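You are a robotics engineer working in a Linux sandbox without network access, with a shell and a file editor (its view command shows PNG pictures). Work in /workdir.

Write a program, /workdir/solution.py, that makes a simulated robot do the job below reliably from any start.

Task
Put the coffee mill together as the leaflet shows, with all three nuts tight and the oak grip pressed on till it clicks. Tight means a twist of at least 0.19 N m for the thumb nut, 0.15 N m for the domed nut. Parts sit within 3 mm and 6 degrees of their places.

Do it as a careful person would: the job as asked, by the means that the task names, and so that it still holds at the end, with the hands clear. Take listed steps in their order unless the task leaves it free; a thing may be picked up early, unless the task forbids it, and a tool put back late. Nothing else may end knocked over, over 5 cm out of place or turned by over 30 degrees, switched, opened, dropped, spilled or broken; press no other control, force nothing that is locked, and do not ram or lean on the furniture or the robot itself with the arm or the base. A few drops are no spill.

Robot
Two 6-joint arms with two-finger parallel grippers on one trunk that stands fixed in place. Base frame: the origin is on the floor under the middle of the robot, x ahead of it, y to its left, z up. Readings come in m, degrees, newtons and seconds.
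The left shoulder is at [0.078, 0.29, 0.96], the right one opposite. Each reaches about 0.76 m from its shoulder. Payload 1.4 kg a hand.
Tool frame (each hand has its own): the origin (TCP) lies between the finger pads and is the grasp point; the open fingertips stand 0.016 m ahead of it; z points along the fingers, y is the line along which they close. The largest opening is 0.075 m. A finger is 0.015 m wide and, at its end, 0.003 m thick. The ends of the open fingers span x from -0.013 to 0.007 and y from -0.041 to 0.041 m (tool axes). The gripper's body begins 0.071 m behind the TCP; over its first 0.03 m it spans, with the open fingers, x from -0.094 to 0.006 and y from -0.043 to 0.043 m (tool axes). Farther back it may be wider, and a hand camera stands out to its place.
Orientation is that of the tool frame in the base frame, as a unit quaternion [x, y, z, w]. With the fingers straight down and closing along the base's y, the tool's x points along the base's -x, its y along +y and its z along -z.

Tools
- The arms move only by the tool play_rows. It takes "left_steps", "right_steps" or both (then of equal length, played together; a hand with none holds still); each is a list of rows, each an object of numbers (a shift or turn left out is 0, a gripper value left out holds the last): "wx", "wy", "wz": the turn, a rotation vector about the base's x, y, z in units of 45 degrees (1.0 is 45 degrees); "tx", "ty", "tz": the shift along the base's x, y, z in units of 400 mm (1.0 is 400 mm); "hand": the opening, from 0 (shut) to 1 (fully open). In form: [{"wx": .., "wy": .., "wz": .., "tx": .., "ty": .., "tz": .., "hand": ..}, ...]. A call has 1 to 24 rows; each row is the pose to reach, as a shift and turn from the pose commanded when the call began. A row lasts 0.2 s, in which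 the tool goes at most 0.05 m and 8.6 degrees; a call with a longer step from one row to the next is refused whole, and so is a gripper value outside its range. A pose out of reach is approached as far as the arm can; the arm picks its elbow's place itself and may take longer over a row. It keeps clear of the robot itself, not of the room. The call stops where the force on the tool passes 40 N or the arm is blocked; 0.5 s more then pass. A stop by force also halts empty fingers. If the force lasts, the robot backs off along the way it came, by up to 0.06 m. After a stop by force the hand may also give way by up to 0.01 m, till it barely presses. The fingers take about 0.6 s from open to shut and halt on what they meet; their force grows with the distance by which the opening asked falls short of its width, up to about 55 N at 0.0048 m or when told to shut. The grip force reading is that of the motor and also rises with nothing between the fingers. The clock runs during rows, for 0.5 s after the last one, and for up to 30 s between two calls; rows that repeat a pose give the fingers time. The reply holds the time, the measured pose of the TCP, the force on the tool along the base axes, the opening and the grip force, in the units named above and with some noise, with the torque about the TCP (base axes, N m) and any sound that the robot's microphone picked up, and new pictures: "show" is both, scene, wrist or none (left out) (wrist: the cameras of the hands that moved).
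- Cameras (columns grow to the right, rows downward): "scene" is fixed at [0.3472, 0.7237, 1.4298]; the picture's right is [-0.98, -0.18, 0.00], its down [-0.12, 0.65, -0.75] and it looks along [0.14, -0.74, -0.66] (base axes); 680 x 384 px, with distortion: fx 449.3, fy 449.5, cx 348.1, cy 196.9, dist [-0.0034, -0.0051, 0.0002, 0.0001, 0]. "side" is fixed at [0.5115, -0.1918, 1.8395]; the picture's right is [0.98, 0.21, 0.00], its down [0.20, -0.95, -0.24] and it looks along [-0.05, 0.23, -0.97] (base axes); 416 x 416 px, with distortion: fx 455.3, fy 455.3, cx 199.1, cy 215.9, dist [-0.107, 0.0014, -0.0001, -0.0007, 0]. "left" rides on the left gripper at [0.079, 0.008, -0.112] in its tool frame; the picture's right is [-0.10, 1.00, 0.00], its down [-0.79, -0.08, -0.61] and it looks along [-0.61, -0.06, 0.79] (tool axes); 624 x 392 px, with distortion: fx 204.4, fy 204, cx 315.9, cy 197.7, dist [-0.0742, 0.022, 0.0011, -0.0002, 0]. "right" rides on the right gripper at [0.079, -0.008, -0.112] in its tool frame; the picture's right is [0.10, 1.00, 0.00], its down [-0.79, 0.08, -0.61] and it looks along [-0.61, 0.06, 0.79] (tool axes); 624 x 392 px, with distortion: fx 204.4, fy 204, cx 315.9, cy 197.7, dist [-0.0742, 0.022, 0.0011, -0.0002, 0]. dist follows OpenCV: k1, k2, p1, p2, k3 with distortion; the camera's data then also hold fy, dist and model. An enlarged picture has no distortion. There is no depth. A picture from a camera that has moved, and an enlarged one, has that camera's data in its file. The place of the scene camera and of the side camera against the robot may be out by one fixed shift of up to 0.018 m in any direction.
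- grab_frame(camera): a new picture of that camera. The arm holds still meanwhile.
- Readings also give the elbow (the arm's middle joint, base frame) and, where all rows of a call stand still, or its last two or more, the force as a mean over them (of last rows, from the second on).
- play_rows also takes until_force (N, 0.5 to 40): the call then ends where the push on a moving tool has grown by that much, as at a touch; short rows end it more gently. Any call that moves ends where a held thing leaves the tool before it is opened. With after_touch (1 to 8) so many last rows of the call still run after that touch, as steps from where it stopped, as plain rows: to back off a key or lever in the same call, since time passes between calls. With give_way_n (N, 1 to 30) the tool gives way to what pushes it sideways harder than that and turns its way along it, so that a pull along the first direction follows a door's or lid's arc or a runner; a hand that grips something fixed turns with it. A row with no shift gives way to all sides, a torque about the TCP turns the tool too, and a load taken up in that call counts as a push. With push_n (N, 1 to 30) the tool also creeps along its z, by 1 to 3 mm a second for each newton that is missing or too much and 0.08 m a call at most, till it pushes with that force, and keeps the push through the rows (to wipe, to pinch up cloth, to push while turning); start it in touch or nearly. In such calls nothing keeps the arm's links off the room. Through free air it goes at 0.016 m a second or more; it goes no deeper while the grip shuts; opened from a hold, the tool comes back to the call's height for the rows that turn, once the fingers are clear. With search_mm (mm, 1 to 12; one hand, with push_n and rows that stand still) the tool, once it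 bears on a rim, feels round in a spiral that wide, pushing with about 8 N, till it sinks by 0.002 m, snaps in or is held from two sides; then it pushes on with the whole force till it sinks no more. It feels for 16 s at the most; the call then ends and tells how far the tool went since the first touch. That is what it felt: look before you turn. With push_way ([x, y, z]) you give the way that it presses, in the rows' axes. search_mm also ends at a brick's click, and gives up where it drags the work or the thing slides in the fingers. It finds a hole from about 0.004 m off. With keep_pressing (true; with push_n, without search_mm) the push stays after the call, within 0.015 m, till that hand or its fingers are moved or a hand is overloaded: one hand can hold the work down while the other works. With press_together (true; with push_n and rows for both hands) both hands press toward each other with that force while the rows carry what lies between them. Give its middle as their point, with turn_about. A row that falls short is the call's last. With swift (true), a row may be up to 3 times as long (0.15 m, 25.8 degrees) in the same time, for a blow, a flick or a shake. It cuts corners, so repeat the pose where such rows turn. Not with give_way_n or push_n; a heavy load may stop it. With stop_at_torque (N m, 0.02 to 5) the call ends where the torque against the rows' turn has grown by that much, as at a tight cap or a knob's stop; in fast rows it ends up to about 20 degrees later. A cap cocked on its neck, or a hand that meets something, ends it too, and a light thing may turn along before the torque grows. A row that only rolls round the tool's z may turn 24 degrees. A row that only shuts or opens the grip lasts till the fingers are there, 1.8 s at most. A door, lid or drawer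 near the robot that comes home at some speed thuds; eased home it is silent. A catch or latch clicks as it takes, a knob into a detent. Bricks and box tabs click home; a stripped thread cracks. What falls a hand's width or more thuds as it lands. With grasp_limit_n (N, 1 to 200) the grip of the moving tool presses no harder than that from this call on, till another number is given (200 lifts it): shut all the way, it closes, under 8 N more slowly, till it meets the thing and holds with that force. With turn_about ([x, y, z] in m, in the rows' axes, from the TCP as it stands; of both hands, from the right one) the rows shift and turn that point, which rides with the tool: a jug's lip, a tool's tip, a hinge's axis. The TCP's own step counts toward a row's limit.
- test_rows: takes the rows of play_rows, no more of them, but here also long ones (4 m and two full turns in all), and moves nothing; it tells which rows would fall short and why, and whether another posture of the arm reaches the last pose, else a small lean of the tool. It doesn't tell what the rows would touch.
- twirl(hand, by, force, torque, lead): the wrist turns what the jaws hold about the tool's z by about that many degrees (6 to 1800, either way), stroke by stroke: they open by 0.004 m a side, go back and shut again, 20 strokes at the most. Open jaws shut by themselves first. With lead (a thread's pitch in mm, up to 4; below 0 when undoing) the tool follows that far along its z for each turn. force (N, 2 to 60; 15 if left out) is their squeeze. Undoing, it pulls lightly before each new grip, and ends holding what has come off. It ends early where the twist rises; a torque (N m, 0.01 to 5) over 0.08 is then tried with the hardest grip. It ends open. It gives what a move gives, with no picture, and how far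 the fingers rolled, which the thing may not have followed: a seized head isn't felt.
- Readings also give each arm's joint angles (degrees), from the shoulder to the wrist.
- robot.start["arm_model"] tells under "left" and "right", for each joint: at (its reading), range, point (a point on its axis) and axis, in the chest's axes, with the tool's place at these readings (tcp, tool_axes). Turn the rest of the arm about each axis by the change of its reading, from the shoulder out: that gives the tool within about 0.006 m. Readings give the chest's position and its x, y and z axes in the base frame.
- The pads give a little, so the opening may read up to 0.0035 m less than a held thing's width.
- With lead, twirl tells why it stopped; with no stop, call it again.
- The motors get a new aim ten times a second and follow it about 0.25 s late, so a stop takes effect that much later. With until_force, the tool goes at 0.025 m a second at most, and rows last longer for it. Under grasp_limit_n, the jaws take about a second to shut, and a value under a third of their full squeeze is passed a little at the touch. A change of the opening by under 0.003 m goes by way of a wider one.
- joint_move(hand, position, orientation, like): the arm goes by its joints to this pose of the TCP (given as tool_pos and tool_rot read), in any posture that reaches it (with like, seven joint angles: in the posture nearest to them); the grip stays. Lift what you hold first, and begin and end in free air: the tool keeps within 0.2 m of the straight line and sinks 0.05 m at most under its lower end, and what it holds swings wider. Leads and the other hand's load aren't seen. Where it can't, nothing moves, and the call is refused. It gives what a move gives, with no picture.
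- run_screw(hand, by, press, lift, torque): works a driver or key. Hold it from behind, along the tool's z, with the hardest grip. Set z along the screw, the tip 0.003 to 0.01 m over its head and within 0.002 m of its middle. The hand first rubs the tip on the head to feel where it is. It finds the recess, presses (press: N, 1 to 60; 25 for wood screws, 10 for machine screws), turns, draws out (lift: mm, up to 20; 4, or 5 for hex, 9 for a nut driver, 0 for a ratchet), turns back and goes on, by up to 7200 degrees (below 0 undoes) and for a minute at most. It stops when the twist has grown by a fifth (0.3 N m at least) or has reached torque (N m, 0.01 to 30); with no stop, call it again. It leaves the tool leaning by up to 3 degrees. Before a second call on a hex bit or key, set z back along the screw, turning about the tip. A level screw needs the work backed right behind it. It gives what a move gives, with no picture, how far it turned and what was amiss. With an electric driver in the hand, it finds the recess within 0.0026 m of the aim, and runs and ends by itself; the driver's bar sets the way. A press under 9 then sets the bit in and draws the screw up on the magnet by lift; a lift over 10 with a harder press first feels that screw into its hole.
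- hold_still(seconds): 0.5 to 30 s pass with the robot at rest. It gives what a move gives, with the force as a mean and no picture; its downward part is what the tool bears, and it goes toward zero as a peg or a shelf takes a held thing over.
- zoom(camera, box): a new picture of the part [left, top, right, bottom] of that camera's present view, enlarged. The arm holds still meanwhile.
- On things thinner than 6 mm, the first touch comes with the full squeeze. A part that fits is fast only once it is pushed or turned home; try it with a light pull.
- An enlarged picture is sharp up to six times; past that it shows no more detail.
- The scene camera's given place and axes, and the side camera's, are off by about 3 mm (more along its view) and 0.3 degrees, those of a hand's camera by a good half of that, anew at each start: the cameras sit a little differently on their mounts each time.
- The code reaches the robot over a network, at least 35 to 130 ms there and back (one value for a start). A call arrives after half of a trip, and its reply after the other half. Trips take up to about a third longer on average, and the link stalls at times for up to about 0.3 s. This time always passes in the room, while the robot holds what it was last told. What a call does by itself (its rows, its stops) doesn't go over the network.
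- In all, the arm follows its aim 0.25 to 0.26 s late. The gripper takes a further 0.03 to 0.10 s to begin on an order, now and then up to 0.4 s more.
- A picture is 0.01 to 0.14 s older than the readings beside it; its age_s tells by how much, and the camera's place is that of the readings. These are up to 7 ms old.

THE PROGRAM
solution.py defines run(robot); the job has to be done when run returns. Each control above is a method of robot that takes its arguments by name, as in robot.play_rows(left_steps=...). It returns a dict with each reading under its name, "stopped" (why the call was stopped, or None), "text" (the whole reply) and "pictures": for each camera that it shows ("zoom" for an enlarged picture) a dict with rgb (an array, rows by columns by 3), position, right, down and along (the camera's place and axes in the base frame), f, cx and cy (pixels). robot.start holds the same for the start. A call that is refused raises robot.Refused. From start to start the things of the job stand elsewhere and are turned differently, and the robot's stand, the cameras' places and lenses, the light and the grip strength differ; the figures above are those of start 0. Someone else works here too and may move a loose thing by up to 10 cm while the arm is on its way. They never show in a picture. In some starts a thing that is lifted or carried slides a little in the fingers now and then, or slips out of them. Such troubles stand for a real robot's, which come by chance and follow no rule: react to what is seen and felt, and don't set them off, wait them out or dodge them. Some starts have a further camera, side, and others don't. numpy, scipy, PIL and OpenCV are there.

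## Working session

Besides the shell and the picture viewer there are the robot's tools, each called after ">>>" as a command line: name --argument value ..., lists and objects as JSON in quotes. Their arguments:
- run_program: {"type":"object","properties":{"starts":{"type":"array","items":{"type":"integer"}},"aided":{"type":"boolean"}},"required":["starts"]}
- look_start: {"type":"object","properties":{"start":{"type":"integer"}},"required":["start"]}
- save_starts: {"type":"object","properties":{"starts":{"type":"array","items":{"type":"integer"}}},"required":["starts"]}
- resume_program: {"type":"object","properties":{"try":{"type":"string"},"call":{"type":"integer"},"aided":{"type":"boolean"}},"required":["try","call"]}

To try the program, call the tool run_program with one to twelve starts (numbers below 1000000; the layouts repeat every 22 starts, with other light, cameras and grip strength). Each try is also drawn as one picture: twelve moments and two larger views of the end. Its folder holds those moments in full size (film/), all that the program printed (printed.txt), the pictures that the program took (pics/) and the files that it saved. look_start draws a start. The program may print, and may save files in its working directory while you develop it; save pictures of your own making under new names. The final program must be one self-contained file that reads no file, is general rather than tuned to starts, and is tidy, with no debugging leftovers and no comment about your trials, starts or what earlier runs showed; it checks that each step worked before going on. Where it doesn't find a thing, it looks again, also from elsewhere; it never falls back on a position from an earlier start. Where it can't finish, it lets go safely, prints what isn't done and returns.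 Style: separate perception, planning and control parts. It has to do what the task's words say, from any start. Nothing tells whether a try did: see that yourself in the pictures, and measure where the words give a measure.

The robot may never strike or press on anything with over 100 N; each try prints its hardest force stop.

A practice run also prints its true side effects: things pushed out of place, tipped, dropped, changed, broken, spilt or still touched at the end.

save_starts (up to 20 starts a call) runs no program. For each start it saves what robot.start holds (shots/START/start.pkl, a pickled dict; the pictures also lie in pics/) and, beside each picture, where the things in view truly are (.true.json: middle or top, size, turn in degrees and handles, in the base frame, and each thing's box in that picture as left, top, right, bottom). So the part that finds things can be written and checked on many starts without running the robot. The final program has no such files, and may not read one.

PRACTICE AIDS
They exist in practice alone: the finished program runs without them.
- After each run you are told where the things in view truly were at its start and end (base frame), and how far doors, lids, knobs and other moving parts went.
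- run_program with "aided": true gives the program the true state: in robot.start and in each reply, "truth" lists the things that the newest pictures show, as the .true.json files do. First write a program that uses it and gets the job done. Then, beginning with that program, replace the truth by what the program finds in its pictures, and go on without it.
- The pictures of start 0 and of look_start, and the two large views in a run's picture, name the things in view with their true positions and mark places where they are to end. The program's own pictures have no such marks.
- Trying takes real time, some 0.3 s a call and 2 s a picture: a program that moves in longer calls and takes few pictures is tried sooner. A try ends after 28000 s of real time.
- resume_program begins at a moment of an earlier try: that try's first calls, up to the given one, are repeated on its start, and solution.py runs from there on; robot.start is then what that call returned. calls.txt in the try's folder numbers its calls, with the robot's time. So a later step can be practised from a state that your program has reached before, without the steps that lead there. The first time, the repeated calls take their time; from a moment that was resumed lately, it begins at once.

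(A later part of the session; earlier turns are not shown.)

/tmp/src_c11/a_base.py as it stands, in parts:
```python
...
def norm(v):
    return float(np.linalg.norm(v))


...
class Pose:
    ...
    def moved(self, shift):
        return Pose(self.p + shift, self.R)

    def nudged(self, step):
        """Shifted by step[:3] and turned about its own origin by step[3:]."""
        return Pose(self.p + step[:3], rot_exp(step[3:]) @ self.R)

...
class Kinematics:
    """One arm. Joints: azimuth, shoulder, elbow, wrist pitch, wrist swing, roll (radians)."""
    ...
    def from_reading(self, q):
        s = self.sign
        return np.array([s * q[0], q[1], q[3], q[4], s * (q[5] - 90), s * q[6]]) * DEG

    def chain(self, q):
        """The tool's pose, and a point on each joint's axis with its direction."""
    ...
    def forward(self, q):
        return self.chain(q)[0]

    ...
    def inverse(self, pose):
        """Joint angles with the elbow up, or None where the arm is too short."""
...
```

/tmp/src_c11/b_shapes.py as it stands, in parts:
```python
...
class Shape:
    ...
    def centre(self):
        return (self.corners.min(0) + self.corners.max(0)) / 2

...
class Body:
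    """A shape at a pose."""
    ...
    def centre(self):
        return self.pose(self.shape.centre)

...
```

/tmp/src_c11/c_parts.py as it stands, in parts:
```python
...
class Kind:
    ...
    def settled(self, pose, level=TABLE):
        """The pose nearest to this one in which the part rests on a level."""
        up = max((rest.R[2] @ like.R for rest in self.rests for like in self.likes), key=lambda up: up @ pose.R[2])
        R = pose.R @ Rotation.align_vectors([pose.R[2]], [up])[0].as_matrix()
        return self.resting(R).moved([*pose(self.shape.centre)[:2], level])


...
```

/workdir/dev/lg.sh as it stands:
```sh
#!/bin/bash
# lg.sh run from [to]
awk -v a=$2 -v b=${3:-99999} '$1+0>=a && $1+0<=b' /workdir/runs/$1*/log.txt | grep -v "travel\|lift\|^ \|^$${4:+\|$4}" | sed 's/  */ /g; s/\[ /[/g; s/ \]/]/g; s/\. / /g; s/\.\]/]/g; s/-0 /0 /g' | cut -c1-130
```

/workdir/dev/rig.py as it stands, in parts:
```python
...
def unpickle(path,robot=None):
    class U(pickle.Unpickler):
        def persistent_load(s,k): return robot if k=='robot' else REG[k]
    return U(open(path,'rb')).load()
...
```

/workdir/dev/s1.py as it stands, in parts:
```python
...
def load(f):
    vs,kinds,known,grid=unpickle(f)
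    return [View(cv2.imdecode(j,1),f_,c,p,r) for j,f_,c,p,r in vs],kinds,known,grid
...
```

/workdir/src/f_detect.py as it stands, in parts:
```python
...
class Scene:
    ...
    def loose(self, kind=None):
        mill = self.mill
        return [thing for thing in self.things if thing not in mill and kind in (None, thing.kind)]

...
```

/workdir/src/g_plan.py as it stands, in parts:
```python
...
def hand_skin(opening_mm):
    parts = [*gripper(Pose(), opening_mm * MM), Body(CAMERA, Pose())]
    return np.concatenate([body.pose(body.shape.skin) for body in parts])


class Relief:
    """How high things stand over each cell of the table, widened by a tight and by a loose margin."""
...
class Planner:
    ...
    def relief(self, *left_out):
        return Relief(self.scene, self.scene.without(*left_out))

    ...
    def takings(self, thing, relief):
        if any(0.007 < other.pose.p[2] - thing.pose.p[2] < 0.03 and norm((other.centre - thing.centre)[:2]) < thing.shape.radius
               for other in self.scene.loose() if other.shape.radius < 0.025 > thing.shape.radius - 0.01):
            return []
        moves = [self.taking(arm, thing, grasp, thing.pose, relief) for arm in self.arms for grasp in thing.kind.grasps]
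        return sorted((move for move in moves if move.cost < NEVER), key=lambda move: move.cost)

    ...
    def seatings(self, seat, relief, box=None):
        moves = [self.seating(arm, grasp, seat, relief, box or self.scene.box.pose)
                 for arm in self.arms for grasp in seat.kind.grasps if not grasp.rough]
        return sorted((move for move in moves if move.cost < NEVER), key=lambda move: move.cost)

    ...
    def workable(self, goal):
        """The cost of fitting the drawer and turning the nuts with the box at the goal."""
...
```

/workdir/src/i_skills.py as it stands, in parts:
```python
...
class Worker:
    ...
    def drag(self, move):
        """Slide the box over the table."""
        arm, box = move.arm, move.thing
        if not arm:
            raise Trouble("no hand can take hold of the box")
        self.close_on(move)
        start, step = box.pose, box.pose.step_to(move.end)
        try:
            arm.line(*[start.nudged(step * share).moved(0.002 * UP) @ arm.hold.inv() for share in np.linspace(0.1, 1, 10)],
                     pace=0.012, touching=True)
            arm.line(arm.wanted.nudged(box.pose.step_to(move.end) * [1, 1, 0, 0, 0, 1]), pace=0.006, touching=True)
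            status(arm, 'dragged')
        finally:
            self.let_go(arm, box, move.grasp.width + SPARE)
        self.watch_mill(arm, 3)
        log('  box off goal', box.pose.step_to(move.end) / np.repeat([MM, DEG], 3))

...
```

View /workdir/dev/v.png

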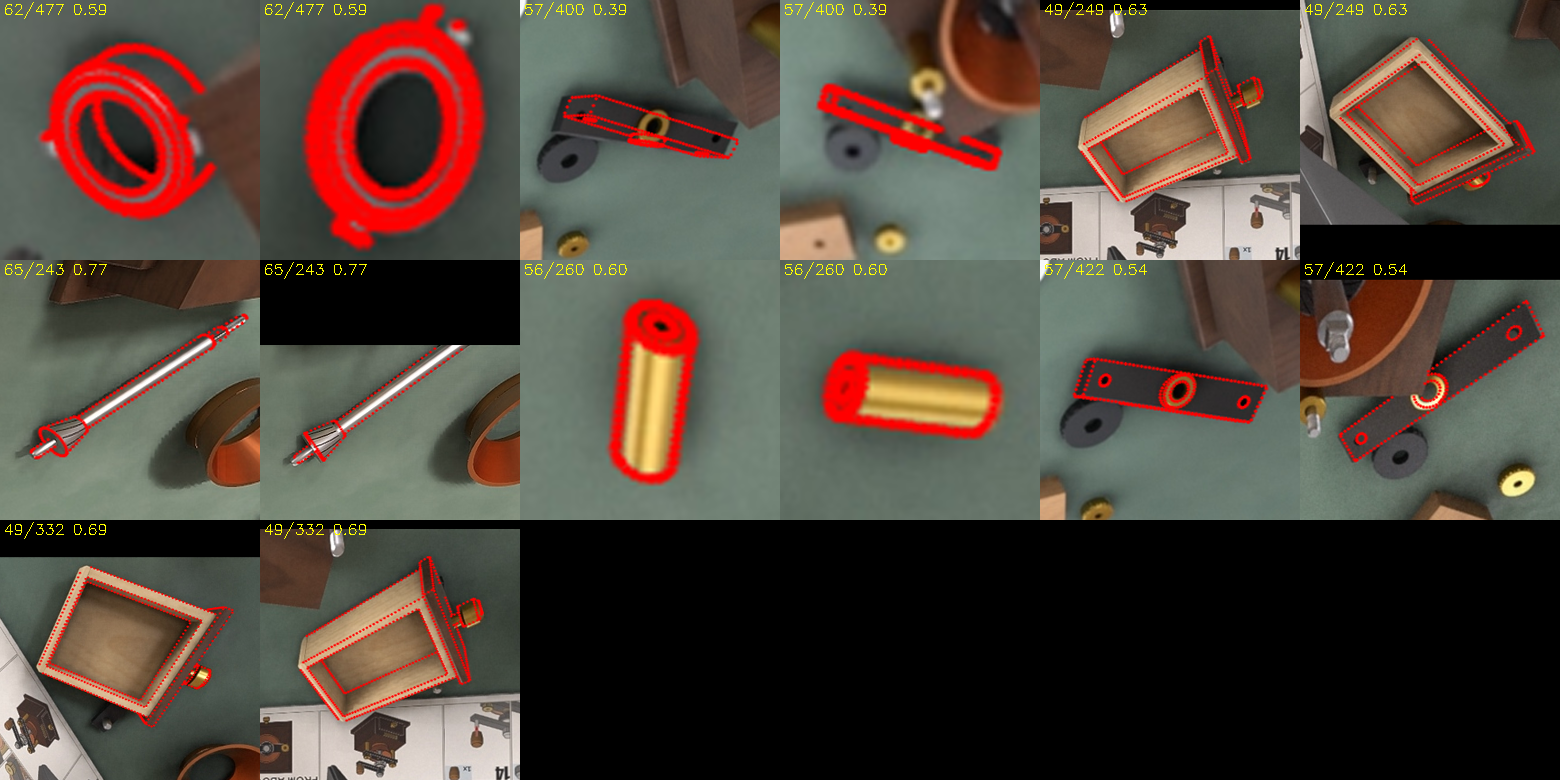

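```bash
cd /workdir; dev/lg.sh 037_start56 215 420 'see|colour|off|travel' | cut -c1-200 | head -60; ls runs/037_start56/state_*; cat dev/dry.py dev/dd.sh
```

```text
215 miss [2.25 0.22 1.05 -0.01 -0.65 0.07]
216 miss [0.14 0.05 0.43 -0.04 -0.26 0.18]
218 see box q0.72 n474 d [-1.2 -1.3 -0.5 0.1 0 -0.2]
218 miss [-1.84 -0.61 -0.77 0.05 0.25 -0.12]
219 miss [0.97 -0.09 -0.34 0.22 -0.18 0.07]
220 miss [-2.52 -0.09 -1.37 0.4 0.36 -0.08]
221 miss [-0.32 0.63 -0.85 0.57 0.01 0.18]
222 miss [0.45 -0.8 0.07 0.37 -0.22 -0.02]
223 miss [-0.31 -0.02 -0.61 0.54 -0.05 -0.02]
224 gate -7.8 at [-0.17 -1]: t303 short [0.5 -0.8 -0.2 -0.1 0 -0.1] F [0 0 -1] open 11.1 
225 home -0.1: t305 short [0.2 -0.7 -2.9 0 0.2 -0.1] F [-1 1 2] open 11.1 
228 see box q0.72 n527 d [0.6 2.1 0.6 0 0 0.2]
229 see spindle q0.76 n148 d [1 -1.1 -0.2 -0.6 -0.5 0.7]
230 see box q0.85 n494 d [-2.3 -1.8 -1 0.1 0.2 -0.1]
230 see both q0.77 n283 d [-0.7 0.7 0.5 0.5 0.4 0.5]
230 SEATED spindle [-0.25 0.5 0.36 0.09 0.01 1.29]
230 CHECKPOINT 230 done 5 cpu 106 wall 1115
230 SHIFT spacer 5.39 left rake [0.75 0.05 0.74] [0.68 0.08 0.74] lean 70.00 tilt 0.00
233 see spacer q0.77 n59 d [-0.7 -0.6 -4.5 0.1 -0.1 -0]
233 colour 2.73
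235 see spacer q0.76 n56 d [1.4 3 0 -0.2 0 -0]
235 colour 2.58
237 pressed: t323 short [-3.3 0.9 -10.8 0.3 1.1 -0] F [-1 0 1] open 0.0 
238 raked: t328 short [-8.4 -11.4 -5.8 0.2 0.9 -1.1] F [1 -1 -1] open 0.0 
240 see spacer q0.10 n57 d [-1.9 7.3 -0.7 -0.1 0 -0]
240 colour 4.65
241 see spacer q0.29 n48 d [-8.6 30.3 0.4 0.1 -0.3 -0.5]
241 colour 4.46
241 TROUBLE the spacer is not where it was 
241 CHECKPOINT 241 done 5 cpu 108 wall 1152
243 STOP: t337 short [-1 13 -5.3 0.1 -0.1 -2] F [-2 0 -1] open 75.0 
260 SEARCH ['spacer'] [0.69 0.09 0.76] 4 [('spacer', array([0.64, 0.2 , 0.74]), np.float64(0.55), 89)]
282 SEARCH ['spacer'] [0.69 0.09 0.76] 9 [('spacer', array([0.64, 0.2 , 0.75]), np.float64(0.56), 90)]
344 SEARCH ['spacer'] [0.69 0.09 0.76] 24 [('spacer', array([0.64, 0.2 , 0.75]), np.float64(0.56), 90)]
344 MOVE spacer 2.92 left [0.65 0.18 0.74] lean 40.21
347 see spacer q0.10 n54 d [-2.2 7.9 -0.1 0.6 -0.1 0.1]
347 colour 4.98
348 see spacer q0.25 n61 d [-38.1 -18.5 0.5 -0.3 -0.1 -0.2]
348 colour 4.71
348 TROUBLE the spacer is not where it was 
348 CHECKPOINT 348 done 5 cpu 131 wall 1414
365 SEARCH ['spacer'] [0.65 0.18 0.76] 4 [('spacer', array([0.73, 0.06, 0.75]), np.float64(0.64), 90)]
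365 SHIFT spacer 5.51 left rake [0.75 0.06 0.75] [0.67 0.08 0.75] lean 62.00 tilt 90.00
368 see spacer q0.79 n65 d [-1.3 0.3 -4.3 -0.1 -0.1 -0.4]
368 colour 2.82
370 see spacer q0.76 n68 d [0.5 1.8 -0.6 0 0.1 0.2]
370 colour 1.80
372 pressed: t484 short [-1.9 2.8 -10.1 0.3 0.9 0.4] F [-1 0 2] open 0.0 
373 raked: t488 short [-10.4 -5.9 -12.8 1.2 2.2 -0.6] F [1 0 -0] open 0.0 
375 see spacer q0.81 n69 d [0.5 1.4 2.2 -0.1 -0.2 -0.2]
375 colour 1.56
375 MOVE spacer 3.34 left [0.65 0.18 0.75] lean 40.14
378 see spacer q0.67 n59 d [0.3 1.2 -2.1 -0.1 -0.1 0.3]
378 colour 2.98
380 see spacer q0.62 n57 d [-0.7 -2.2 -0.1 0.1 0 -0.2]
380 colour 3.30
381 off [0.79 1.07 -0.46]
382 grip: t502 short [-2.6 -1.8 -1.3 0 0.6 -0.2] F [0 0 0] open 14.1 
384 see spacer q0.67 n53 d [-1.5 1 -1.5 0.1 0.3 -0.2]
387 see box q0.64 n611 d [-2.3 -0.4 -0.4 0 0.4 -0]
runs/037_start56/state_139.pkl
runs/037_start56/state_174.pkl
runs/037_start56/state_200.pkl
runs/037_start56/state_230.pkl
runs/037_start56/state_241.pkl
runs/037_start56/state_348.pkl
runs/037_start56/state_400.pkl
runs/037_start56/state_420.pkl
runs/037_start56/state_84.pkl
"""planner dry run with an ideal robot"""
from rig import *
import j_job,i_skills
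class Fake:
    Refused=RuntimeError
    def __init__(s,start):
        s.start=start;s.K={k:Kinematics(k,start) for k in SIDES};s.q={k:s.K[k].joints(start) for k in SIDES};s.t=0;s.open={k:.075 for k in SIDES};s.width=0
    def play_rows(s,**kw):
        side='left' if 'left_steps' in kw else 'right';K=s.K[side];o=K.forward(s.q[side]);rows=kw[side+'_steps']
        r=rows[-1];P_=o.nudged(np.array([r[k] for k in('tx','ty','tz','wx','wy','wz')])*np.repeat([.4,45*DEG],3))
        s.q[side]=K.inverse(P_);s.t+=.2*len(rows)+.6
        if 'hand' in r: s.open[side]=max(r['hand']*.075,s.width-.001 if 'grasp_limit_n' in kw else 0)
        return {'t':s.t,'stopped':None,'text':'',side+'_opening':s.open[side],side+'_force':[0,0,0],side+'_ft_torque':[0,0,.3],'q':s.q[side]}
Arm.FRICTION=np.zeros(6)+1e-6
_j=Kinematics.joints;Kinematics.joints=lambda s,r:r['q'] if 'q' in r else _j(s,r)
def sight(s,arm,bodies,cov,margin,view=None):
    f=Fit(bodies,cov);f.quality=.8;return f
Worker.sight=sight;Worker.watch_crank=lambda s,a,w=0:0;Worker.watch_pin=lambda s,a:SEATS[-1].pose.p;Worker.press=lambda s,a:0;Worker.sight_twice=lambda s,arm,thing,cov:(s.planner.lookout(s.idle(arm),arm)[0],sight(s,arm,[thing],cov,0))[1];Arm.look=lambda s,*a,**k:None
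Job.ATTEMPTS=1;Worker.watch_square=lambda s,a:0;i_skills.off_colour=lambda *a:0
Worker.watch_mill=lambda s,*a:None;Worker.watch=lambda s,*a:None
Worker.watch_nut=lambda s,arm,nut:setattr(nut,'pose',nut.pose.moved(-3*MM*UP*(s.height(nut)>(.198 if nut.kind is DOME else .144))))
_c=Worker.close_on
def close_on(s,move):
    move.arm.robot.width=move.grasp.width;return _c(s,move)
Worker.close_on=close_on
builtins.status=lambda *a:None;builtins.checkpoint=lambda j:None
builtins.log=lambda *a:dbg.log(*a) if not str(a[0]).startswith(' ') else None
def setup(n):
    job=Job(Fake(truth.start(n)));B=true_bodies(truth.things(n));s=[b for b in B if b.kind is SPINDLE][0];B+=[Thing(RACK,upright([*s.pose.p[:2],TABLE],s.pose.yaw)@Pose([.05,0,0]))]
    f=f'/workdir/maps/{n}.pkl'
    if os.path.exists(f): top,strange=pickle.load(open(f,'rb'))
    else:
        top=np.zeros(FLOOR.shape,np.uint8);FLOOR.paint(top,np.concatenate([b.pose(b.shape.corners) for b in B]),1);top=cv2.dilate(top,disc(10))>0;strange=strange_heights(np.zeros((0,3)),B)
    job.scene=Scene(B,top,strange);job.worker=Worker(job.arms,job.scene);job.planner=job.worker.planner;del job.steps[0]
    return job
if __name__=='__main__':
    for n in map(int,sys.argv[1:]):
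        print('== layout',n);job=setup(n);t=time.process_time()
        try:
            job.run()
            if job.steps: P(open(f'/tmp/dry{n}.pkl','wb')).dump(job.scene)
        except Exception: print(traceback.format_exc()[-700:])
        print('cpu %.0f sim %.0f'%(time.process_time()-t,job.arms[0].robot.t))
#!/bin/bash
# dry runs on two cores
cd /workdir/dev; a=();b=();i=0;for n in "$@"; do if ((i++%2)); then b+=($n); else a+=($n); fi; done
python dry.py ${a[@]} > /tmp/a.txt 2>&1 & python dry.py ${b[@]} > /tmp/b.txt 2>&1; wait; cat /tmp/a.txt /tmp/b.txt | grep -v "^HOVER\|^MOVE\|^BRACE" | sed 's/ 0.74\]/]/g' | cut -c1-170
```

```bash
cd /workdir; dev/lg.sh 037_start56 396 520 'see|colour|off|travel|miss' | cut -c1-160 | head -14; cat > dev/t1.py <<'E'
from rig import *
class R: 
    start=None;Refused=RuntimeError
job=unpickle('/workdir/runs/037_start56/state_400.pkl');pl=job.planner;sc=job.scene
print([(t.kind.name,t.centre[:2],round(t.pose.yaw/DEG)) for t in sc.things])
t=sc.loose(SPACER)[0];print(t.centre,t.pose.R[:,2]);p0=t.pose;rel=pl.relief(t)
for xy in ((.67,.08),(.64,.1),(.61,.12),(.58,.14),(.55,.15),(.61,.16),(.61,.08),(.61,.2)):
    t.pose=p0.moved([*(xy-p0(t.shape.centre)[:2]),0]);t0=time.process_time()
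    tk=pl.takings(t,rel);tk2=pl.takings(t,Relief(sc,[]))
    print(xy,len(tk),len(tk2),[(m.arm.side,round(m.cost,1)) for m in tk[:2]],'%.2f'%(time.process_time()-t0))
E
dev/py t1.py | sed 's/array//g'
```

```text
398 see box q0.64 n781 d [-0.1 0.9 0.2 0.1 0 0]
399 see spacer q0.74 n49 d [0.3 0.5 0.6 -0.2 -0.1 0]
400 see box q0.78 n586 d [-0.3 -1.4 -0.7 0.1 -0.1 -0]
400 see both q0.72 n99 d [0.1 -0.3 -0.7 -0.2 0 0]
400 SEATED spacer [-0.36 -0.07 -0.08 0.42 0.04 -0]
400 CHECKPOINT 400 done 6 cpu 136 wall 1566
400 SHIFT spacer 3.69 left rake [0.68 0.09 0.75] [0.61 0.12 0.75] lean 38.00 tilt 90.00
403 see spacer q0.74 n54 d [0.1 2 -2.7 0 0 0.4]
403 colour 1.81
405 see spacer q0.70 n54 d [0.7 1.4 -0.1 0 0 0.1]
405 colour 1.76
407 pressed: t542 short [-1.9 0.7 -4.5 0.3 0.6 -0.1] F [0 1 0] open 0.0 
408 raked: t546 short [-7.1 1 -6.4 0.7 1.9 -0.3] F [1 0 0] open 0.0 
410 see spacer q0.64 n54 d [-3.1 -0.8 1.4 0 -0.1 2.2]
[('box', ([0.4 , 0.16]), -163), ('drawer', ([0.4 , 0.18]), -163), ('rack', ([0.65, 0.02]), 135), ('hopper', ([0.23, 0.29]), 0), ('bridge', ([ 0.58, -0.05]), 109), ('crank', ([ 0.35, -0.01]), 123), ('ring burr', ([0.4 , 0.16]), -163), ('grind wheel', ([ 0.54, -0.24]), 0), ('spindle', ([0.4 , 0.16]), -72), ('oak grip', ([0.43, 0.39]), 0), ('thumb nut', ([ 0.53, -0.11]), 0), ('thumb nut', ([0.45, 0.02]), 0), ('collar', ([0.68, 0.13]), 0), ('domed nut', ([0.57, 0.11]), 0), ('spring', ([0.39, 0.02]), 0), ('spacer', ([0.66, 0.1 ]), 160), ('spacer', ([0.45, 0.17]), -88)]
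[0.66 0.1  0.75] [-0.94  0.34  0.  ]
(0.67, 0.08) 2 4 [('left', np.float64(2.0)), ('left', np.float64(2.6))] 0.12
(0.64, 0.1) 0 5 [] 0.07
(0.61, 0.12) 0 6 [] 0.07
(0.58, 0.14) 0 8 [] 0.07
(0.55, 0.15) 0 10 [] 0.07
(0.61, 0.16) 1 7 [('left', np.float64(2.1))] 0.07
(0.61, 0.08) 0 6 [] 0.07
(0.61, 0.2) 3 8 [('left', np.float64(0.8)), ('left', np.float64(1.3))] 0.07
```

```bash
cd /workdir; dev/lg.sh 037_start52 84 200 'see|colour|  off|travel|miss' | cut -c1-200 | head -22; grep -h "box off goal" runs/03[4-7]*/log.txt | cut -c1-90 | awk '{printf "%s | ", $0} END {print ""}' | sed 's/box off goal//g; s/  */ /g' | cut -c1-2500;  cat > dev/t1.py <<'E'
from rig import *
job=unpickle('/workdir/runs/037_start52/state_165.pkl');pl=job.planner;sc=job.scene
print([(t.kind.name,t.centre[:2],round(t.pose.yaw/DEG)) for t in sc.things])
b=sc.box.pose;print(b.p,b.yaw/DEG,pl.workable(b))
for d in ((0,0),(.01,0),(-.01,0),(0,.01),(0,-.01)):
  g=b.moved([*d,0]);print(d,pl.workable(g),len(pl.seatings(SEATS[0],Relief(sc,[Body(BOX.shape,g)]),g)),len(pl.seatings(SEATS[0],Relief(sc,[Body(BOX.shape,g)]+[t for t in sc.loose() if t.kind is not DRAWER]),g)))
E
dev/py t1.py | sed 's/array//g'
```

```text
84 level [8 2 2 6 5 5 5 5 6 7 7 1 2 5 9 4 8 5 5 6] [15 11 10 11 11 13 12 11 9] 2.01
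84 FOUND 17 min merit 0.57 BAD []
84 CHECKPOINT 84 done 1 cpu 74 wall 615
84 work place 4.57 left [0.4 0.09 0.74] -89.80 from [0.51 0.06 0.74] -89.80
84 SHIFT bridge 1.50 right [0.34 -0.04 0.74] [0.34 -0.09 0.74] lean 0.26 tilt 0.00
86 see bridge q0.24 n192 d [1.8 3.6 0.6 0 0 2]
86 colour 3.87
87 see bridge q0.26 n185 d [6.9 -1.6 -1.6 0 0 -0.2]
87 colour 3.85
87 TROUBLE the bridge is not where it was 
87 CHECKPOINT 87 done 1 cpu 88 wall 707
105 SEARCH ['bridge'] [0.34 -0.04 0.75] 4 [('bridge', array([0.31, -0.12, 0.75]), np.float64(0.48), 1)]
105 work place 4.07 left [0.4 0.09 0.74] -89.80 from [0.51 0.06 0.74] -89.80
105 SHIFT crank 0.55 left [0.36 0.1 0.74] [0.35 0.45 0.74] lean 10.00 tilt 0.00
109 see crank q0.61 n135 d [0.4 -0.8 -2.5 -0.2 0.4 -0.1]
109 colour 2.52
111 see crank q0.57 n162 d [1.1 2 -0.1 -0.3 0.3 0.4]
111 colour 2.39
112 off [-0.97 -0.37 0.03]
113 grip: t160 short [-0.2 -0.1 -0.3 0 0 -0] F [-1 0 -1] open 18.8 
115 see crank q0.71 n127 d [-1.1 -1.7 0.4 -0.2 -0.9 -0.2]
118 see crank q0.63 n129 d [-1 -0.4 2.1 -0.6 1.1 -0]
145 [ 0.01 3.74 -2.72 -0.09 2.45 -0.41] | 143 [ 5.84 -1.01 -1.49 0.21 3.01 -1.1 ] | 110 [ 1.34 -2.23 -1.55 -0.03 0.09 0.35] | 381 [ 4.96 -3.41 -1.68 0.54 -0.12 0.78] | 140 [ 3.29 -1.77 -0.57 0.82 -0.03 0. ] | 182 [ 0.64 0.37 -0.98 -0.39 0.22 0.22] | 129 [ 1.55 2.85 -4.72 -0.24 2.59 0.11] | 173 [-0.52 -6.28 -1.54 0.21 -0.01 -1.06] | 168 [ 2.13 -2.65 -1.43 0.65 -0.58 0.42] | 207 [-1.31 0.06 -2.09 -0.75 0.85 -0.51] | 204 [-0.52 2.96 -1.33 -0.05 0.06 -0.11] | 148 [13.48 -2.35 -0.7 0.12 2.31 -0.48] | 122 [-1.09 -2.83 -0.99 0.13 -0.01 0.62] | 146 [ 2.99 1.53 -1.71 0.03 0.06 -0.15] | 129 [ 3.96 -4.03 -1.84 0.02 0.16 0.63] | 200 [ 3.47 -2.07 -1.99 -0.13 -0.02 -0. ] | 171 [ 1. 3. -1.11 -0.12 0.08 0.7 ] | 132 [ 1.59 -0.5 -2.25 -0.35 -0.08 -0.42] |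 
[('box', ([0.38, 0.09]), -89), ('drawer', ([0.39, 0.28]), -99), ('rack', ([ 0.57, -0.14]), 90), ('hopper', ([0.56, 0.36]), 0), ('bridge', ([ 0.31, -0.12]), 55), ('crank', ([0.38, 0.47]), 30), ('ring burr', ([ 0.47, -0.07]), 99), ('grind wheel', ([ 0.73, -0.2 ]), 0), ('spindle', ([ 0.57, -0.09]), 91), ('oak grip', ([ 0.63, -0.02]), 0), ('thumb nut', ([ 0.48, -0.19]), 0), ('thumb nut', ([ 0.35, -0.2 ]), 0), ('collar', ([ 0.67, -0.07]), 0), ('domed nut', ([ 0.66, -0.13]), 0), ('spring', ([0.55, 0.19]), 0), ('spacer', ([ 0.52, -0.13]), 0), ('spacer', ([ 0.28, -0.26]), 0)]
[0.39 0.09 0.74] -89.32108687712986 inf
(0, 0) inf 0 0
(0.01, 0) inf 0 0
(-0.01, 0) inf 0 0
(0, 0.01) inf 0 0
(0, -0.01) inf 0 0
```

```bash
cd /workdir; cat >> dev/t1.py <<'E'
b=BOX.settled(b)
for d in ((0,0),(.005,0),(.01,0),(.02,0),(-.01,0)):
  g=b.moved([*d,0]);print(g.p,d,pl.workable(g))
E
dev/py t1.py | tail -5; grep -h -A3 "BRACE" runs/03[4-7]*/log.txt | grep -v "see\|^--" | cut -c1-190 | head -70
```

```text
[0.38 0.09 0.74] (0, 0) inf
[0.39 0.09 0.74] (0.005, 0) 2.77617505507296
[0.39 0.09 0.74] (0.01, 0) 2.671860191183393
[0.4  0.09 0.74] (0.02, 0) 2.6053537866588963
[0.37 0.09 0.74] (-0.01, 0) inf
866 BRACE 0.14 [ 0.42 -0.09  0.93] [-0.05 -0.97 -0.24] [-0.86  0.17 -0.49] [118.96  48.96]
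869   travel: t1254 short [0. 0. 0. 0. 0. 0.] F [1. 1. 0.] open 0.0  
872   braced: t1258 short [0. 0. 0. 0. 0. 0.] F [-1.  0. -1.] open 0.0  
857 BRACE 0.13 [0.25 0.12 0.93] [ 0.92  0.31 -0.24] [ 0.16 -0.86 -0.49] [  71.13 -128.87]
860   STOP: t1260 short [-209.7  165.   -29.9    0.6  -20.2   28.3] F [ 2.  1. -0.] open 0.0  
860   travel: t1260 short [0. 0. 0. 0. 0. 0.] F [ 2.  1. -0.] open 0.0  
861   STOP: t1261 short [-209.6  164.8  -29.7    0.7  -20.2   28.3] F [-1.  0.  1.] open 0.0  
867 BRACE 0.13 [0.25 0.12 0.93] [ 0.92  0.31 -0.24] [ 0.16 -0.86 -0.49] [  71.02 -128.98]
870   STOP: t1282 short [-208.6  169.9  -27.1    0.9  -20.3   28.7] F [-0. -1.  0.] open 0.0  
870   travel: t1282 short [0. 0. 0. 0. 0. 0.] F [-0. -1.  0.] open 0.0  
871   STOP: t1283 short [-208.6  169.9  -27.     0.9  -20.3   28.7] F [ 0. -0.  0.] open 0.0  
877 BRACE 0.13 [0.25 0.12 0.93] [ 0.92  0.31 -0.24] [ 0.16 -0.86 -0.49] [  71.25 -128.75]
880   STOP: t1304 short [-209.7  166.   -28.8    1.   -20.1   28.2] F [0. 1. 0.] open 0.0  
880   travel: t1304 short [0. 0. 0. 0. 0. 0.] F [0. 1. 0.] open 0.0  
881   STOP: t1305 short [-209.7  166.   -28.8    1.   -20.2   28.2] F [-1. -1.  1.] open 0.0  
916 BRACE 0.13 [0.27 0.1  0.93] [ 0.94  0.25 -0.24] [ 0.11 -0.87 -0.49] [  69.97 -130.03]
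919   STOP: t1284 short [-199.6  181.7  -27.1   -2.1  -22.1   30.4] F [-0.  0.  0.] open 0.0  
919   travel: t1284 short [0. 0. 0. 0. 0. 0.] F [-0.  0.  0.] open 0.0  
920   STOP: t1284 short [-199.5  181.6  -27.    -2.1  -22.1   30.4] F [-0.  0.  1.] open 0.0  
926 BRACE 0.13 [0.27 0.1  0.93] [ 0.94  0.25 -0.24] [ 0.11 -0.87 -0.49] [  69.61 -130.39]
929   STOP: t1303 short [-197.8  183.9  -25.6   -1.7  -22.2   30.7] F [ 0. -2.  1.] open 0.0  
929   travel: t1303 short [0. 0. 0. 0. 0. 0.] F [ 0. -2.  1.] open 0.0  
930   STOP: t1303 short [-197.8  183.7  -25.6   -1.7  -22.2   30.7] F [-0. -1.  0.] open 0.0  
936 BRACE 0.13 [0.27 0.1  0.93] [ 0.94  0.25 -0.24] [ 0.11 -0.87 -0.49] [  69.79 -130.21]
939   STOP: t1322 short [-198.8  179.8  -26.8   -1.5  -22.4   30.2] F [1. 0. 1.] open 0.0  
939   travel: t1322 short [0. 0. 0. 0. 0. 0.] F [1. 0. 1.] open 0.0  
940   STOP: t1322 short [-198.9  180.3  -26.5   -1.4  -22.5   30.2] F [-0.  1.  1.] open 0.0  
963 BRACE 0.14 [0.32 0.22 0.93] [ 0.92  0.3  -0.24] [ 0.15 -0.86 -0.49] [  90.51 -109.49]
967   travel: t1397 short [0. 0. 0. 0. 0. 0.] F [ 1. -0.  1.] open 0.0  
969   STOP: t1398 short [ 53.9  11.1 -20.7  -0.4  -0.1  -0.1] F [-0.  1.  0.] open 0.0  
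991 BRACE 0.14 [0.41 0.12 0.93] [-0.1   0.96 -0.24] [-0.85 -0.21 -0.49] [  84.85 -115.15]
994   travel: t1474 short [0. 0. 0. 0. 0. 0.] F [-0.  0.  1.] open 0.0  
997   braced: t1478 short [0. 0. 0. 0. 0. 0.] F [-0. -1. -0.] open 0.0  
825 BRACE 0.13 [0.29 0.13 0.93] [ 0.94  0.25 -0.24] [ 0.11 -0.87 -0.49] [  74.97 -125.03]
828   STOP: t1185 short [-191.7  167.8  -26.3    0.3  -19.5   25.8] F [-0.  1.  1.] open 0.0  
828   travel: t1185 short [0. 0. 0. 0. 0. 0.] F [-0.  1.  1.] open 0.0  
829   STOP: t1186 short [-191.5  167.6  -26.1    0.3  -19.6   25.8] F [ 0. -1.  1.] open 0.0  
836 BRACE 0.13 [0.29 0.13 0.93] [ 0.94  0.25 -0.24] [ 0.11 -0.87 -0.49] [  74.83 -125.17]
839   travel: t1210 short [0. 0. 0. 0. 0. 0.] F [1. 0. 1.] open 0.0  
843   braced: t1215 short [0. 0. 0. 0. 0. 0.] F [-0.  1.  0.] open 0.0  
854 BRACE 0.13 [0.22 0.01 0.93] [ 0.94  0.23 -0.24] [ 0.09 -0.87 -0.49] [  51.36 -148.64]
857   STOP: t1242 short [-179.5  153.1  -29.2   -5.7  -29.6   44.3] F [0. 1. 1.] open 0.0  
857   travel: t1242 short [0. 0. 0. 0. 0. 0.] F [0. 1. 1.] open 0.0  
858   STOP: t1243 short [-179.5  153.4  -29.    -5.6  -29.6   44.3] F [-0. -1. -0.] open 0.0  
865 BRACE 0.13 [0.22 0.01 0.93] [ 0.94  0.23 -0.24] [ 0.09 -0.87 -0.49] [  51.64 -148.36]
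868   STOP: t1267 short [-178.5  155.8  -29.9   -5.3  -29.4   44. ] F [-0. -0. -0.] open 0.0  
868   travel: t1267 short [0. 0. 0. 0. 0. 0.] F [-0. -0. -0.] open 0.0  
869   STOP: t1268 short [-178.5  156.   -29.8   -5.3  -29.4   44. ] F [ 0.  0. -0.] open 0.0  
876 BRACE 0.13 [0.22 0.01 0.92] [ 0.94  0.23 -0.24] [ 0.09 -0.87 -0.49] [  51.36 -148.64]
879   STOP: t1291 short [-180.4  154.9  -26.5   -5.4  -29.7   44.6] F [-0.  0. -1.] open 0.0  
879   travel: t1291 short [0. 0. 0. 0. 0. 0.] F [-0.  0. -1.] open 0.0  
880   STOP: t1292 short [-180.4  154.8  -26.5   -5.4  -29.7   44.6] F [-0. -0.  0.] open 0.0  
```

```bash
cd /workdir; grep -l "braced" runs/*/log.txt | tr '\n' ' '; cat > dev/t2.py <<'E'
from rig import *
import glob,re
def plays(d):
    f=open(d+'/plays.pkl','rb')
    while True:
        try: yield pickle.load(f)
        except EOFError: return
def bones(K,q):
    T,p,_=K.chain(q)
    return [np.linspace(p[1],p[2],12),np.linspace(p[2],p[3],12),np.linspace(p[3],p[4],6),np.linspace(p[4],T([-.044,0,-.07]),6),T(hand_skin(0)[::5])]
names=['up','fore','wr','palm','skin']
for d in sorted(glob.glob('/workdir/runs/03[3-7]*')):
    if not os.path.exists(d+'/plays.pkl'): continue
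    st=truth.start(0);K={s:Kinematics(s,st) for s in SIDES};best=None;seen=set()
    for n,kw,r in plays(d):
        stop='other arm' in r['text']
        q={s:K[s].from_reading(r[s+'_joint angles']) for s in SIDES if s+'_joint angles' in r}
        if len(q)<2: continue
        A,B=bones(K['left'],q['left']),bones(K['right'],q['right'])
        D={(names[i],names[j]):np.linalg.norm(a[:,None]-b,axis=2).min() for i,a in enumerate(A[:4]) for j,b in enumerate(B[:4])}
        k=min(D,key=D.get)
        if stop and round(D[k],2) not in seen: seen.add(round(D[k],2));print(d[14:],n,'STOP',k,'%.3f'%D[k],[x for x in r['text'].split('\n') if 'other arm' in x][0][:110])
        if not stop and (best is None or D[k]<best[0]): best=(D[k],k,n)
    if best and best[0]<.2: print(d[14:],'min ok %.3f'%best[0],best[1:])
E
dev/py t2.py
```

```text
runs/031_start20/log.txt runs/036_start29/log.txt runs/037_start47/log.txt runs/037_start50/log.txt runs/037_start59/log.txt 036_start29 min ok 0.126 (('palm', 'palm'), 1068)
037_start45 860 STOP ('palm', 'palm') 0.203 right hand out of reach, approached as far as the arm can: row 14 (row 14: the arm would meet the other arm; s
037_start45 870 STOP ('palm', 'palm') 0.206 right hand out of reach, approached as far as the arm can: row 14 (row 14: the arm would meet the other arm; s
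037_start46 919 STOP ('palm', 'palm') 0.198 right hand out of reach, approached as far as the arm can: row 14 (row 14: the arm would meet the other arm; s
037_start47 969 STOP ('up', 'palm') 0.104 right hand out of reach, approached as far as the arm can: row 2 (row 2: the arm would meet the other arm; sho
037_start47 979 STOP ('up', 'palm') 0.095 left hand out of reach, approached as far as the arm can: row 1 (row 1: the arm would meet the other arm; shor
037_start47 min ok 0.095 (('up', 'palm'), 978)
037_start50 min ok 0.124 (('palm', 'palm'), 1070)
037_start59 828 STOP ('palm', 'palm') 0.197 right hand out of reach, approached as far as the arm can: row 14 (row 14: the arm would meet the other arm; s
037_start59 min ok 0.151 (('up', 'palm'), 960)
037_start64 857 STOP ('palm', 'wr') 0.156 right hand out of reach, approached as far as the arm can: row 11 (row 11: the arm would meet the other arm; s
037_start65 min ok 0.180 (('wr', 'up'), 101)
```

```bash
cd /workdir; cat > dev/t3.py <<'E'
from t2h import *
for d,ns in (('037_start45',[860]),('037_start47',[969,979]),('037_start64',[857]),('037_start59',[828,839,840,841,842,843]),('037_start46',[919]),('037_start50',[]),('036_start29',[869])):
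    prev=None
    for n,kw,r in plays('/workdir/runs/'+d):
        if n in ns:
            side='left' if 'left_steps' in kw else 'right';o=SIDES[side=='left'];rows=kw[side+'_steps']
            print(d,n,side,len(rows),[x for x in r['text'].split('\n') if 'other arm' in x][:1])
            q0=K[side].from_reading(prev[side+'_joint angles']);qo=K[o].from_reading(r[o+'_joint angles']);B=bones(K[o],qo);O=K[side].forward(q0);out=[]
            for i,w in enumerate(rows):
                q=K[side].inverse(O.nudged(np.array([w[k] for k in('tx','ty','tz','wx','wy','wz')])*np.repeat([.4,45*DEG],3)));A=bones(K[side],q)
                D={(names[i],names[j]):np.linalg.norm(a[:,None]-b,axis=2).min() for i,a in enumerate(A[:4]) for j,b in enumerate(B[:4])};k=min(D,key=D.get)
                sk=min(np.linalg.norm(A[4][:,None]-b,axis=2).min() for b in B[:4]);sk2=min(np.linalg.norm(B[4][:,None]-a,axis=2).min() for a in A[:4])
                out.append('%d %s-%s %.0f/%.0f/%.0f'%(i+1,*k,D[k]/MM,sk/MM,sk2/MM))
            print('   ',out[-9:])
        prev=r
E
sed -n '1,11p' dev/t2.py > dev/t2h.py; echo "st=truth.start(0);K={s:Kinematics(s,st) for s in SIDES}" >> dev/t2h.py; dev/py t3.py
```

```text
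037_start45 860 right 21 ['right hand out of reach, approached as far as the arm can: row 14 (row 14: the arm would meet the other arm; short by 0.019 m and 3.0 degrees)']
    ['13 wr-palm 215/161/65', '14 palm-palm 188/123/45', '15 palm-palm 162/98/36', '16 palm-palm 147/98/56', '17 palm-palm 151/109/80', '18 palm-palm 172/134/106', '19 palm-up 194/132/140', '20 palm-up 177/111/181', '21 palm-up 177/111/181']
037_start47 969 right 8 ['right hand out of reach, approached as far as the arm can: row 2 (row 2: the arm would meet the other arm; short by 0.007 m and 0.0 degrees)']
    ['1 palm-up 103/56/179', '2 palm-up 105/60/170', '3 palm-up 106/66/161', '4 wr-up 108/73/152', '5 wr-up 109/80/144', '6 wr-up 111/81/136', '7 wr-up 115/82/128', '8 wr-up 115/82/128']
037_start47 979 left 11 ['left hand out of reach, approached as far as the arm can: row 1 (row 1: the arm would meet the other arm; short by 0.007 m and 1.0 degrees)']
    ['3 up-palm 98/137/49', '4 up-palm 99/144/50', '5 up-palm 100/154/51', '6 up-palm 101/167/53', '7 up-palm 102/180/54', '8 up-palm 103/177/55', '9 up-palm 103/176/57', '10 up-palm 104/176/58', '11 up-palm 104/176/58']
037_start64 857 right 19 ['right hand out of reach, approached as far as the arm can: row 11 (row 11: the arm would meet the other arm; short by 0.011 m and 2.0 degrees)']
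    ['11 wr-palm 152/115/12', '12 palm-palm 144/88/3', '13 palm-palm 135/81/20', '14 palm-palm 135/87/52', '15 palm-palm 151/107/80', '16 palm-palm 178/139/106', '17 palm-palm 211/169/137', '18 palm-palm 247/193/168', '19 palm-palm 247/193/168']
037_start59 828 right 21 ['right hand out of reach, approached as far as the arm can: row 14 (row 14: the arm would meet the other arm; short by 0.005 m and 1.0 degrees)']
    ['13 palm-palm 221/162/73', '14 palm-palm 192/124/47', '15 palm-palm 165/101/43', '16 palm-palm 152/103/62', '17 palm-palm 157/118/91', '18 palm-palm 180/139/115', '19 palm-up 178/128/153', '20 palm-up 163/97/196', '21 palm-up 163/97/196']
037_start59 839 right 22 []
    ['14 palm-palm 218/157/70', '15 palm-palm 191/124/51', '16 palm-palm 168/106/51', '17 palm-palm 158/111/69', '18 palm-palm 164/124/98', '19 palm-palm 186/146/121', '20 palm-up 179/131/156', '21 palm-up 164/101/197', '22 palm-up 164/101/197']
037_start59 841 right 7 []
    ['1 palm-up 166/100/193', '2 palm-up 167/103/183', '3 palm-up 164/105/171', '4 palm-up 165/111/161', '5 palm-up 165/118/151', '6 palm-up 165/121/142', '7 palm-up 165/121/142']
037_start59 842 right 3 []
    ['1 palm-up 167/121/149', '2 palm-up 166/119/149', '3 palm-up 166/119/149']
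037_start59 843 right 3 []
    ['1 palm-up 167/122/142', '2 palm-up 169/124/142', '3 palm-up 169/124/142']
037_start46 919 right 21 ['right hand out of reach, approached as far as the arm can: row 14 (row 14: the arm would meet the other arm; short by 0.025 m and 3.0 degrees)']
    ['13 wr-palm 209/157/60', '14 palm-palm 181/117/37', '15 palm-palm 154/91/30', '16 palm-palm 138/90/53', '17 palm-palm 143/102/80', '18 palm-palm 167/127/101', '19 palm-up 196/145/137', '20 palm-up 182/118/180', '21 palm-up 182/118/180']
036_start29 869 left 17 []
    ['9 palm-palm 409/352/342', '10 palm-palm 379/324/314', '11 palm-palm 348/292/285', '12 palm-palm 317/260/256', '13 palm-palm 286/230/228', '14 palm-palm 256/202/200', '15 palm-palm 228/178/174', '16 palm-palm 202/158/152', '17 palm-palm 202/158/152']
```

```bash
cd /workdir; dev/lg.sh 037_start50 1040 1300 'miss|travel|twist|colour' | cut -c1-150 | tail -42; dev/lg.sh 037_start59 1100 1400 'miss|travel|twist|colour|see box' | cut -c1-150 | tail -12
```

```text
1144 see box q0.73 n876 d [-0.3 1.4 -0.2 0.1 0.1 0.2]
1144 see crank q0.72 n120 d [0.2 0.4 -1.5 -0.4 1.1 1.2]
1144 crank at -2.83
1153 see box q0.75 n910 d [-0.1 -1.8 -0.1 0 0 -0.3]
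1153 see crank q0.69 n125 d [0.5 -0.3 0 0.1 -0.8 1.2]
1153 crank at 1.25
1153 MOVE oak grip 0.26 left [0.4 0.36 0.74] lean 20.04
1155 see oak grip q0.61 n79 d [0.2 -0.8 1.9 0.2 -0.4 -0]
1155 colour 1.42
1157 see oak grip q0.63 n79 d [0.1 -0.9 0.2 0.1 0 0]
1157 colour 1.20
1159 off [0.06 -0.25 -0.07]
1160 grip: t1795 short [-0.1 0 0 -0.1 0.1 0.1] F [0 -1 -0] open 25.6 
1162 see oak grip q0.71 n66 d [0 0.8 -0.2 -0.2 0.2 0.1]
1164 see box q0.74 n225 d [2.6 2.2 0 0.1 -0.1 0.1]
1165 see oak grip q0.78 n66 d [-0.2 0.1 0.2 -0.1 -0.1 0]
1167 see box q0.70 n1003 d [0.4 0.9 0.4 0.2 -0.1 0.1]
1167 see both q0.75 n96 d [-0.7 0.4 0.9 -0.4 -0.5 -0]
1170 see box q0.68 n301 d [0.2 0.3 0.1 0 -0.1 -0]
1171 see crank q0.70 n102 d [0.8 1.1 -1 1 -0.7 -3.4]
1172 see box q0.73 n869 d [0.5 0.4 0.5 0.2 0 0.1]
1172 see both q0.68 n213 d [-1.1 0.1 0.6 -1.7 2.5 -0.2]
1172 pin [86.27 -2.12 217.66]
1172 miss [-0.57 -0.7 3.03 -0.23 -0.8 0.16]
1173 miss [0.44 -0.85 3.55 -0.03 -1.07 -0.15]
1174 miss [-0.51 -0.8 3.61 0.04 -0.91 -0.14]
1175 miss [-0.71 0.21 3.39 0.39 -0.9 0.17]
1176 miss [-0.74 -0.14 3.41 0.51 -0.98 -0.12]
1177 miss [-0.07 0.42 3.81 0.63 -1.13 -0.02]
1178 gate -7.0 at [-0.32 0.07]: t1817 short [0.2 -0.7 -1 0 0 -0.1] F [1 0 0] open 25.5 
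1179 home -1.6: t1818 short [0.4 -0.8 -1.4 -0.1 -0.1 -0] F [0 0 0] open 25.5 
1180 press 196.1: t1820 short [0.7 -0.7 0.8 -0.1 0 -0] F [1 0 1] open 25.5 
1181 press 195.0: t1821 short [0.4 -1.3 -1 -0.3 0.3 -0.1] F [0 -1 2] open 25.5 ['heard: snap']
1185 see box q0.63 n381 d [-0.2 0.4 -0.1 -0.2 0.3 -0]
1186 see oak grip q0.75 n77 d [0.6 0.4 -1.1 0.2 0.4 -0]
1187 see box q0.72 n947 d [2 -1.5 1.1 0.3 -0.2 0.1]
1187 see both q0.73 n147 d [-0.3 0.2 0.5 0.3 0.4 -0]
1187 SEATED oak grip [-0.35 0.56 -0.64 -0.35 0.9 -0]
1188 see box q0.70 n386 d [0.8 0 -0.3 0 -0.6 0.1]
1188 see crank q0.58 n132 d [1 0.9 -0.5 0.3 0.9 -2.1]
1188 CHECKPOINT 1188 done 17 cpu 194 wall 4680
1190 CHECKPOINT 1190 done 18 cpu 194 wall 4686
```

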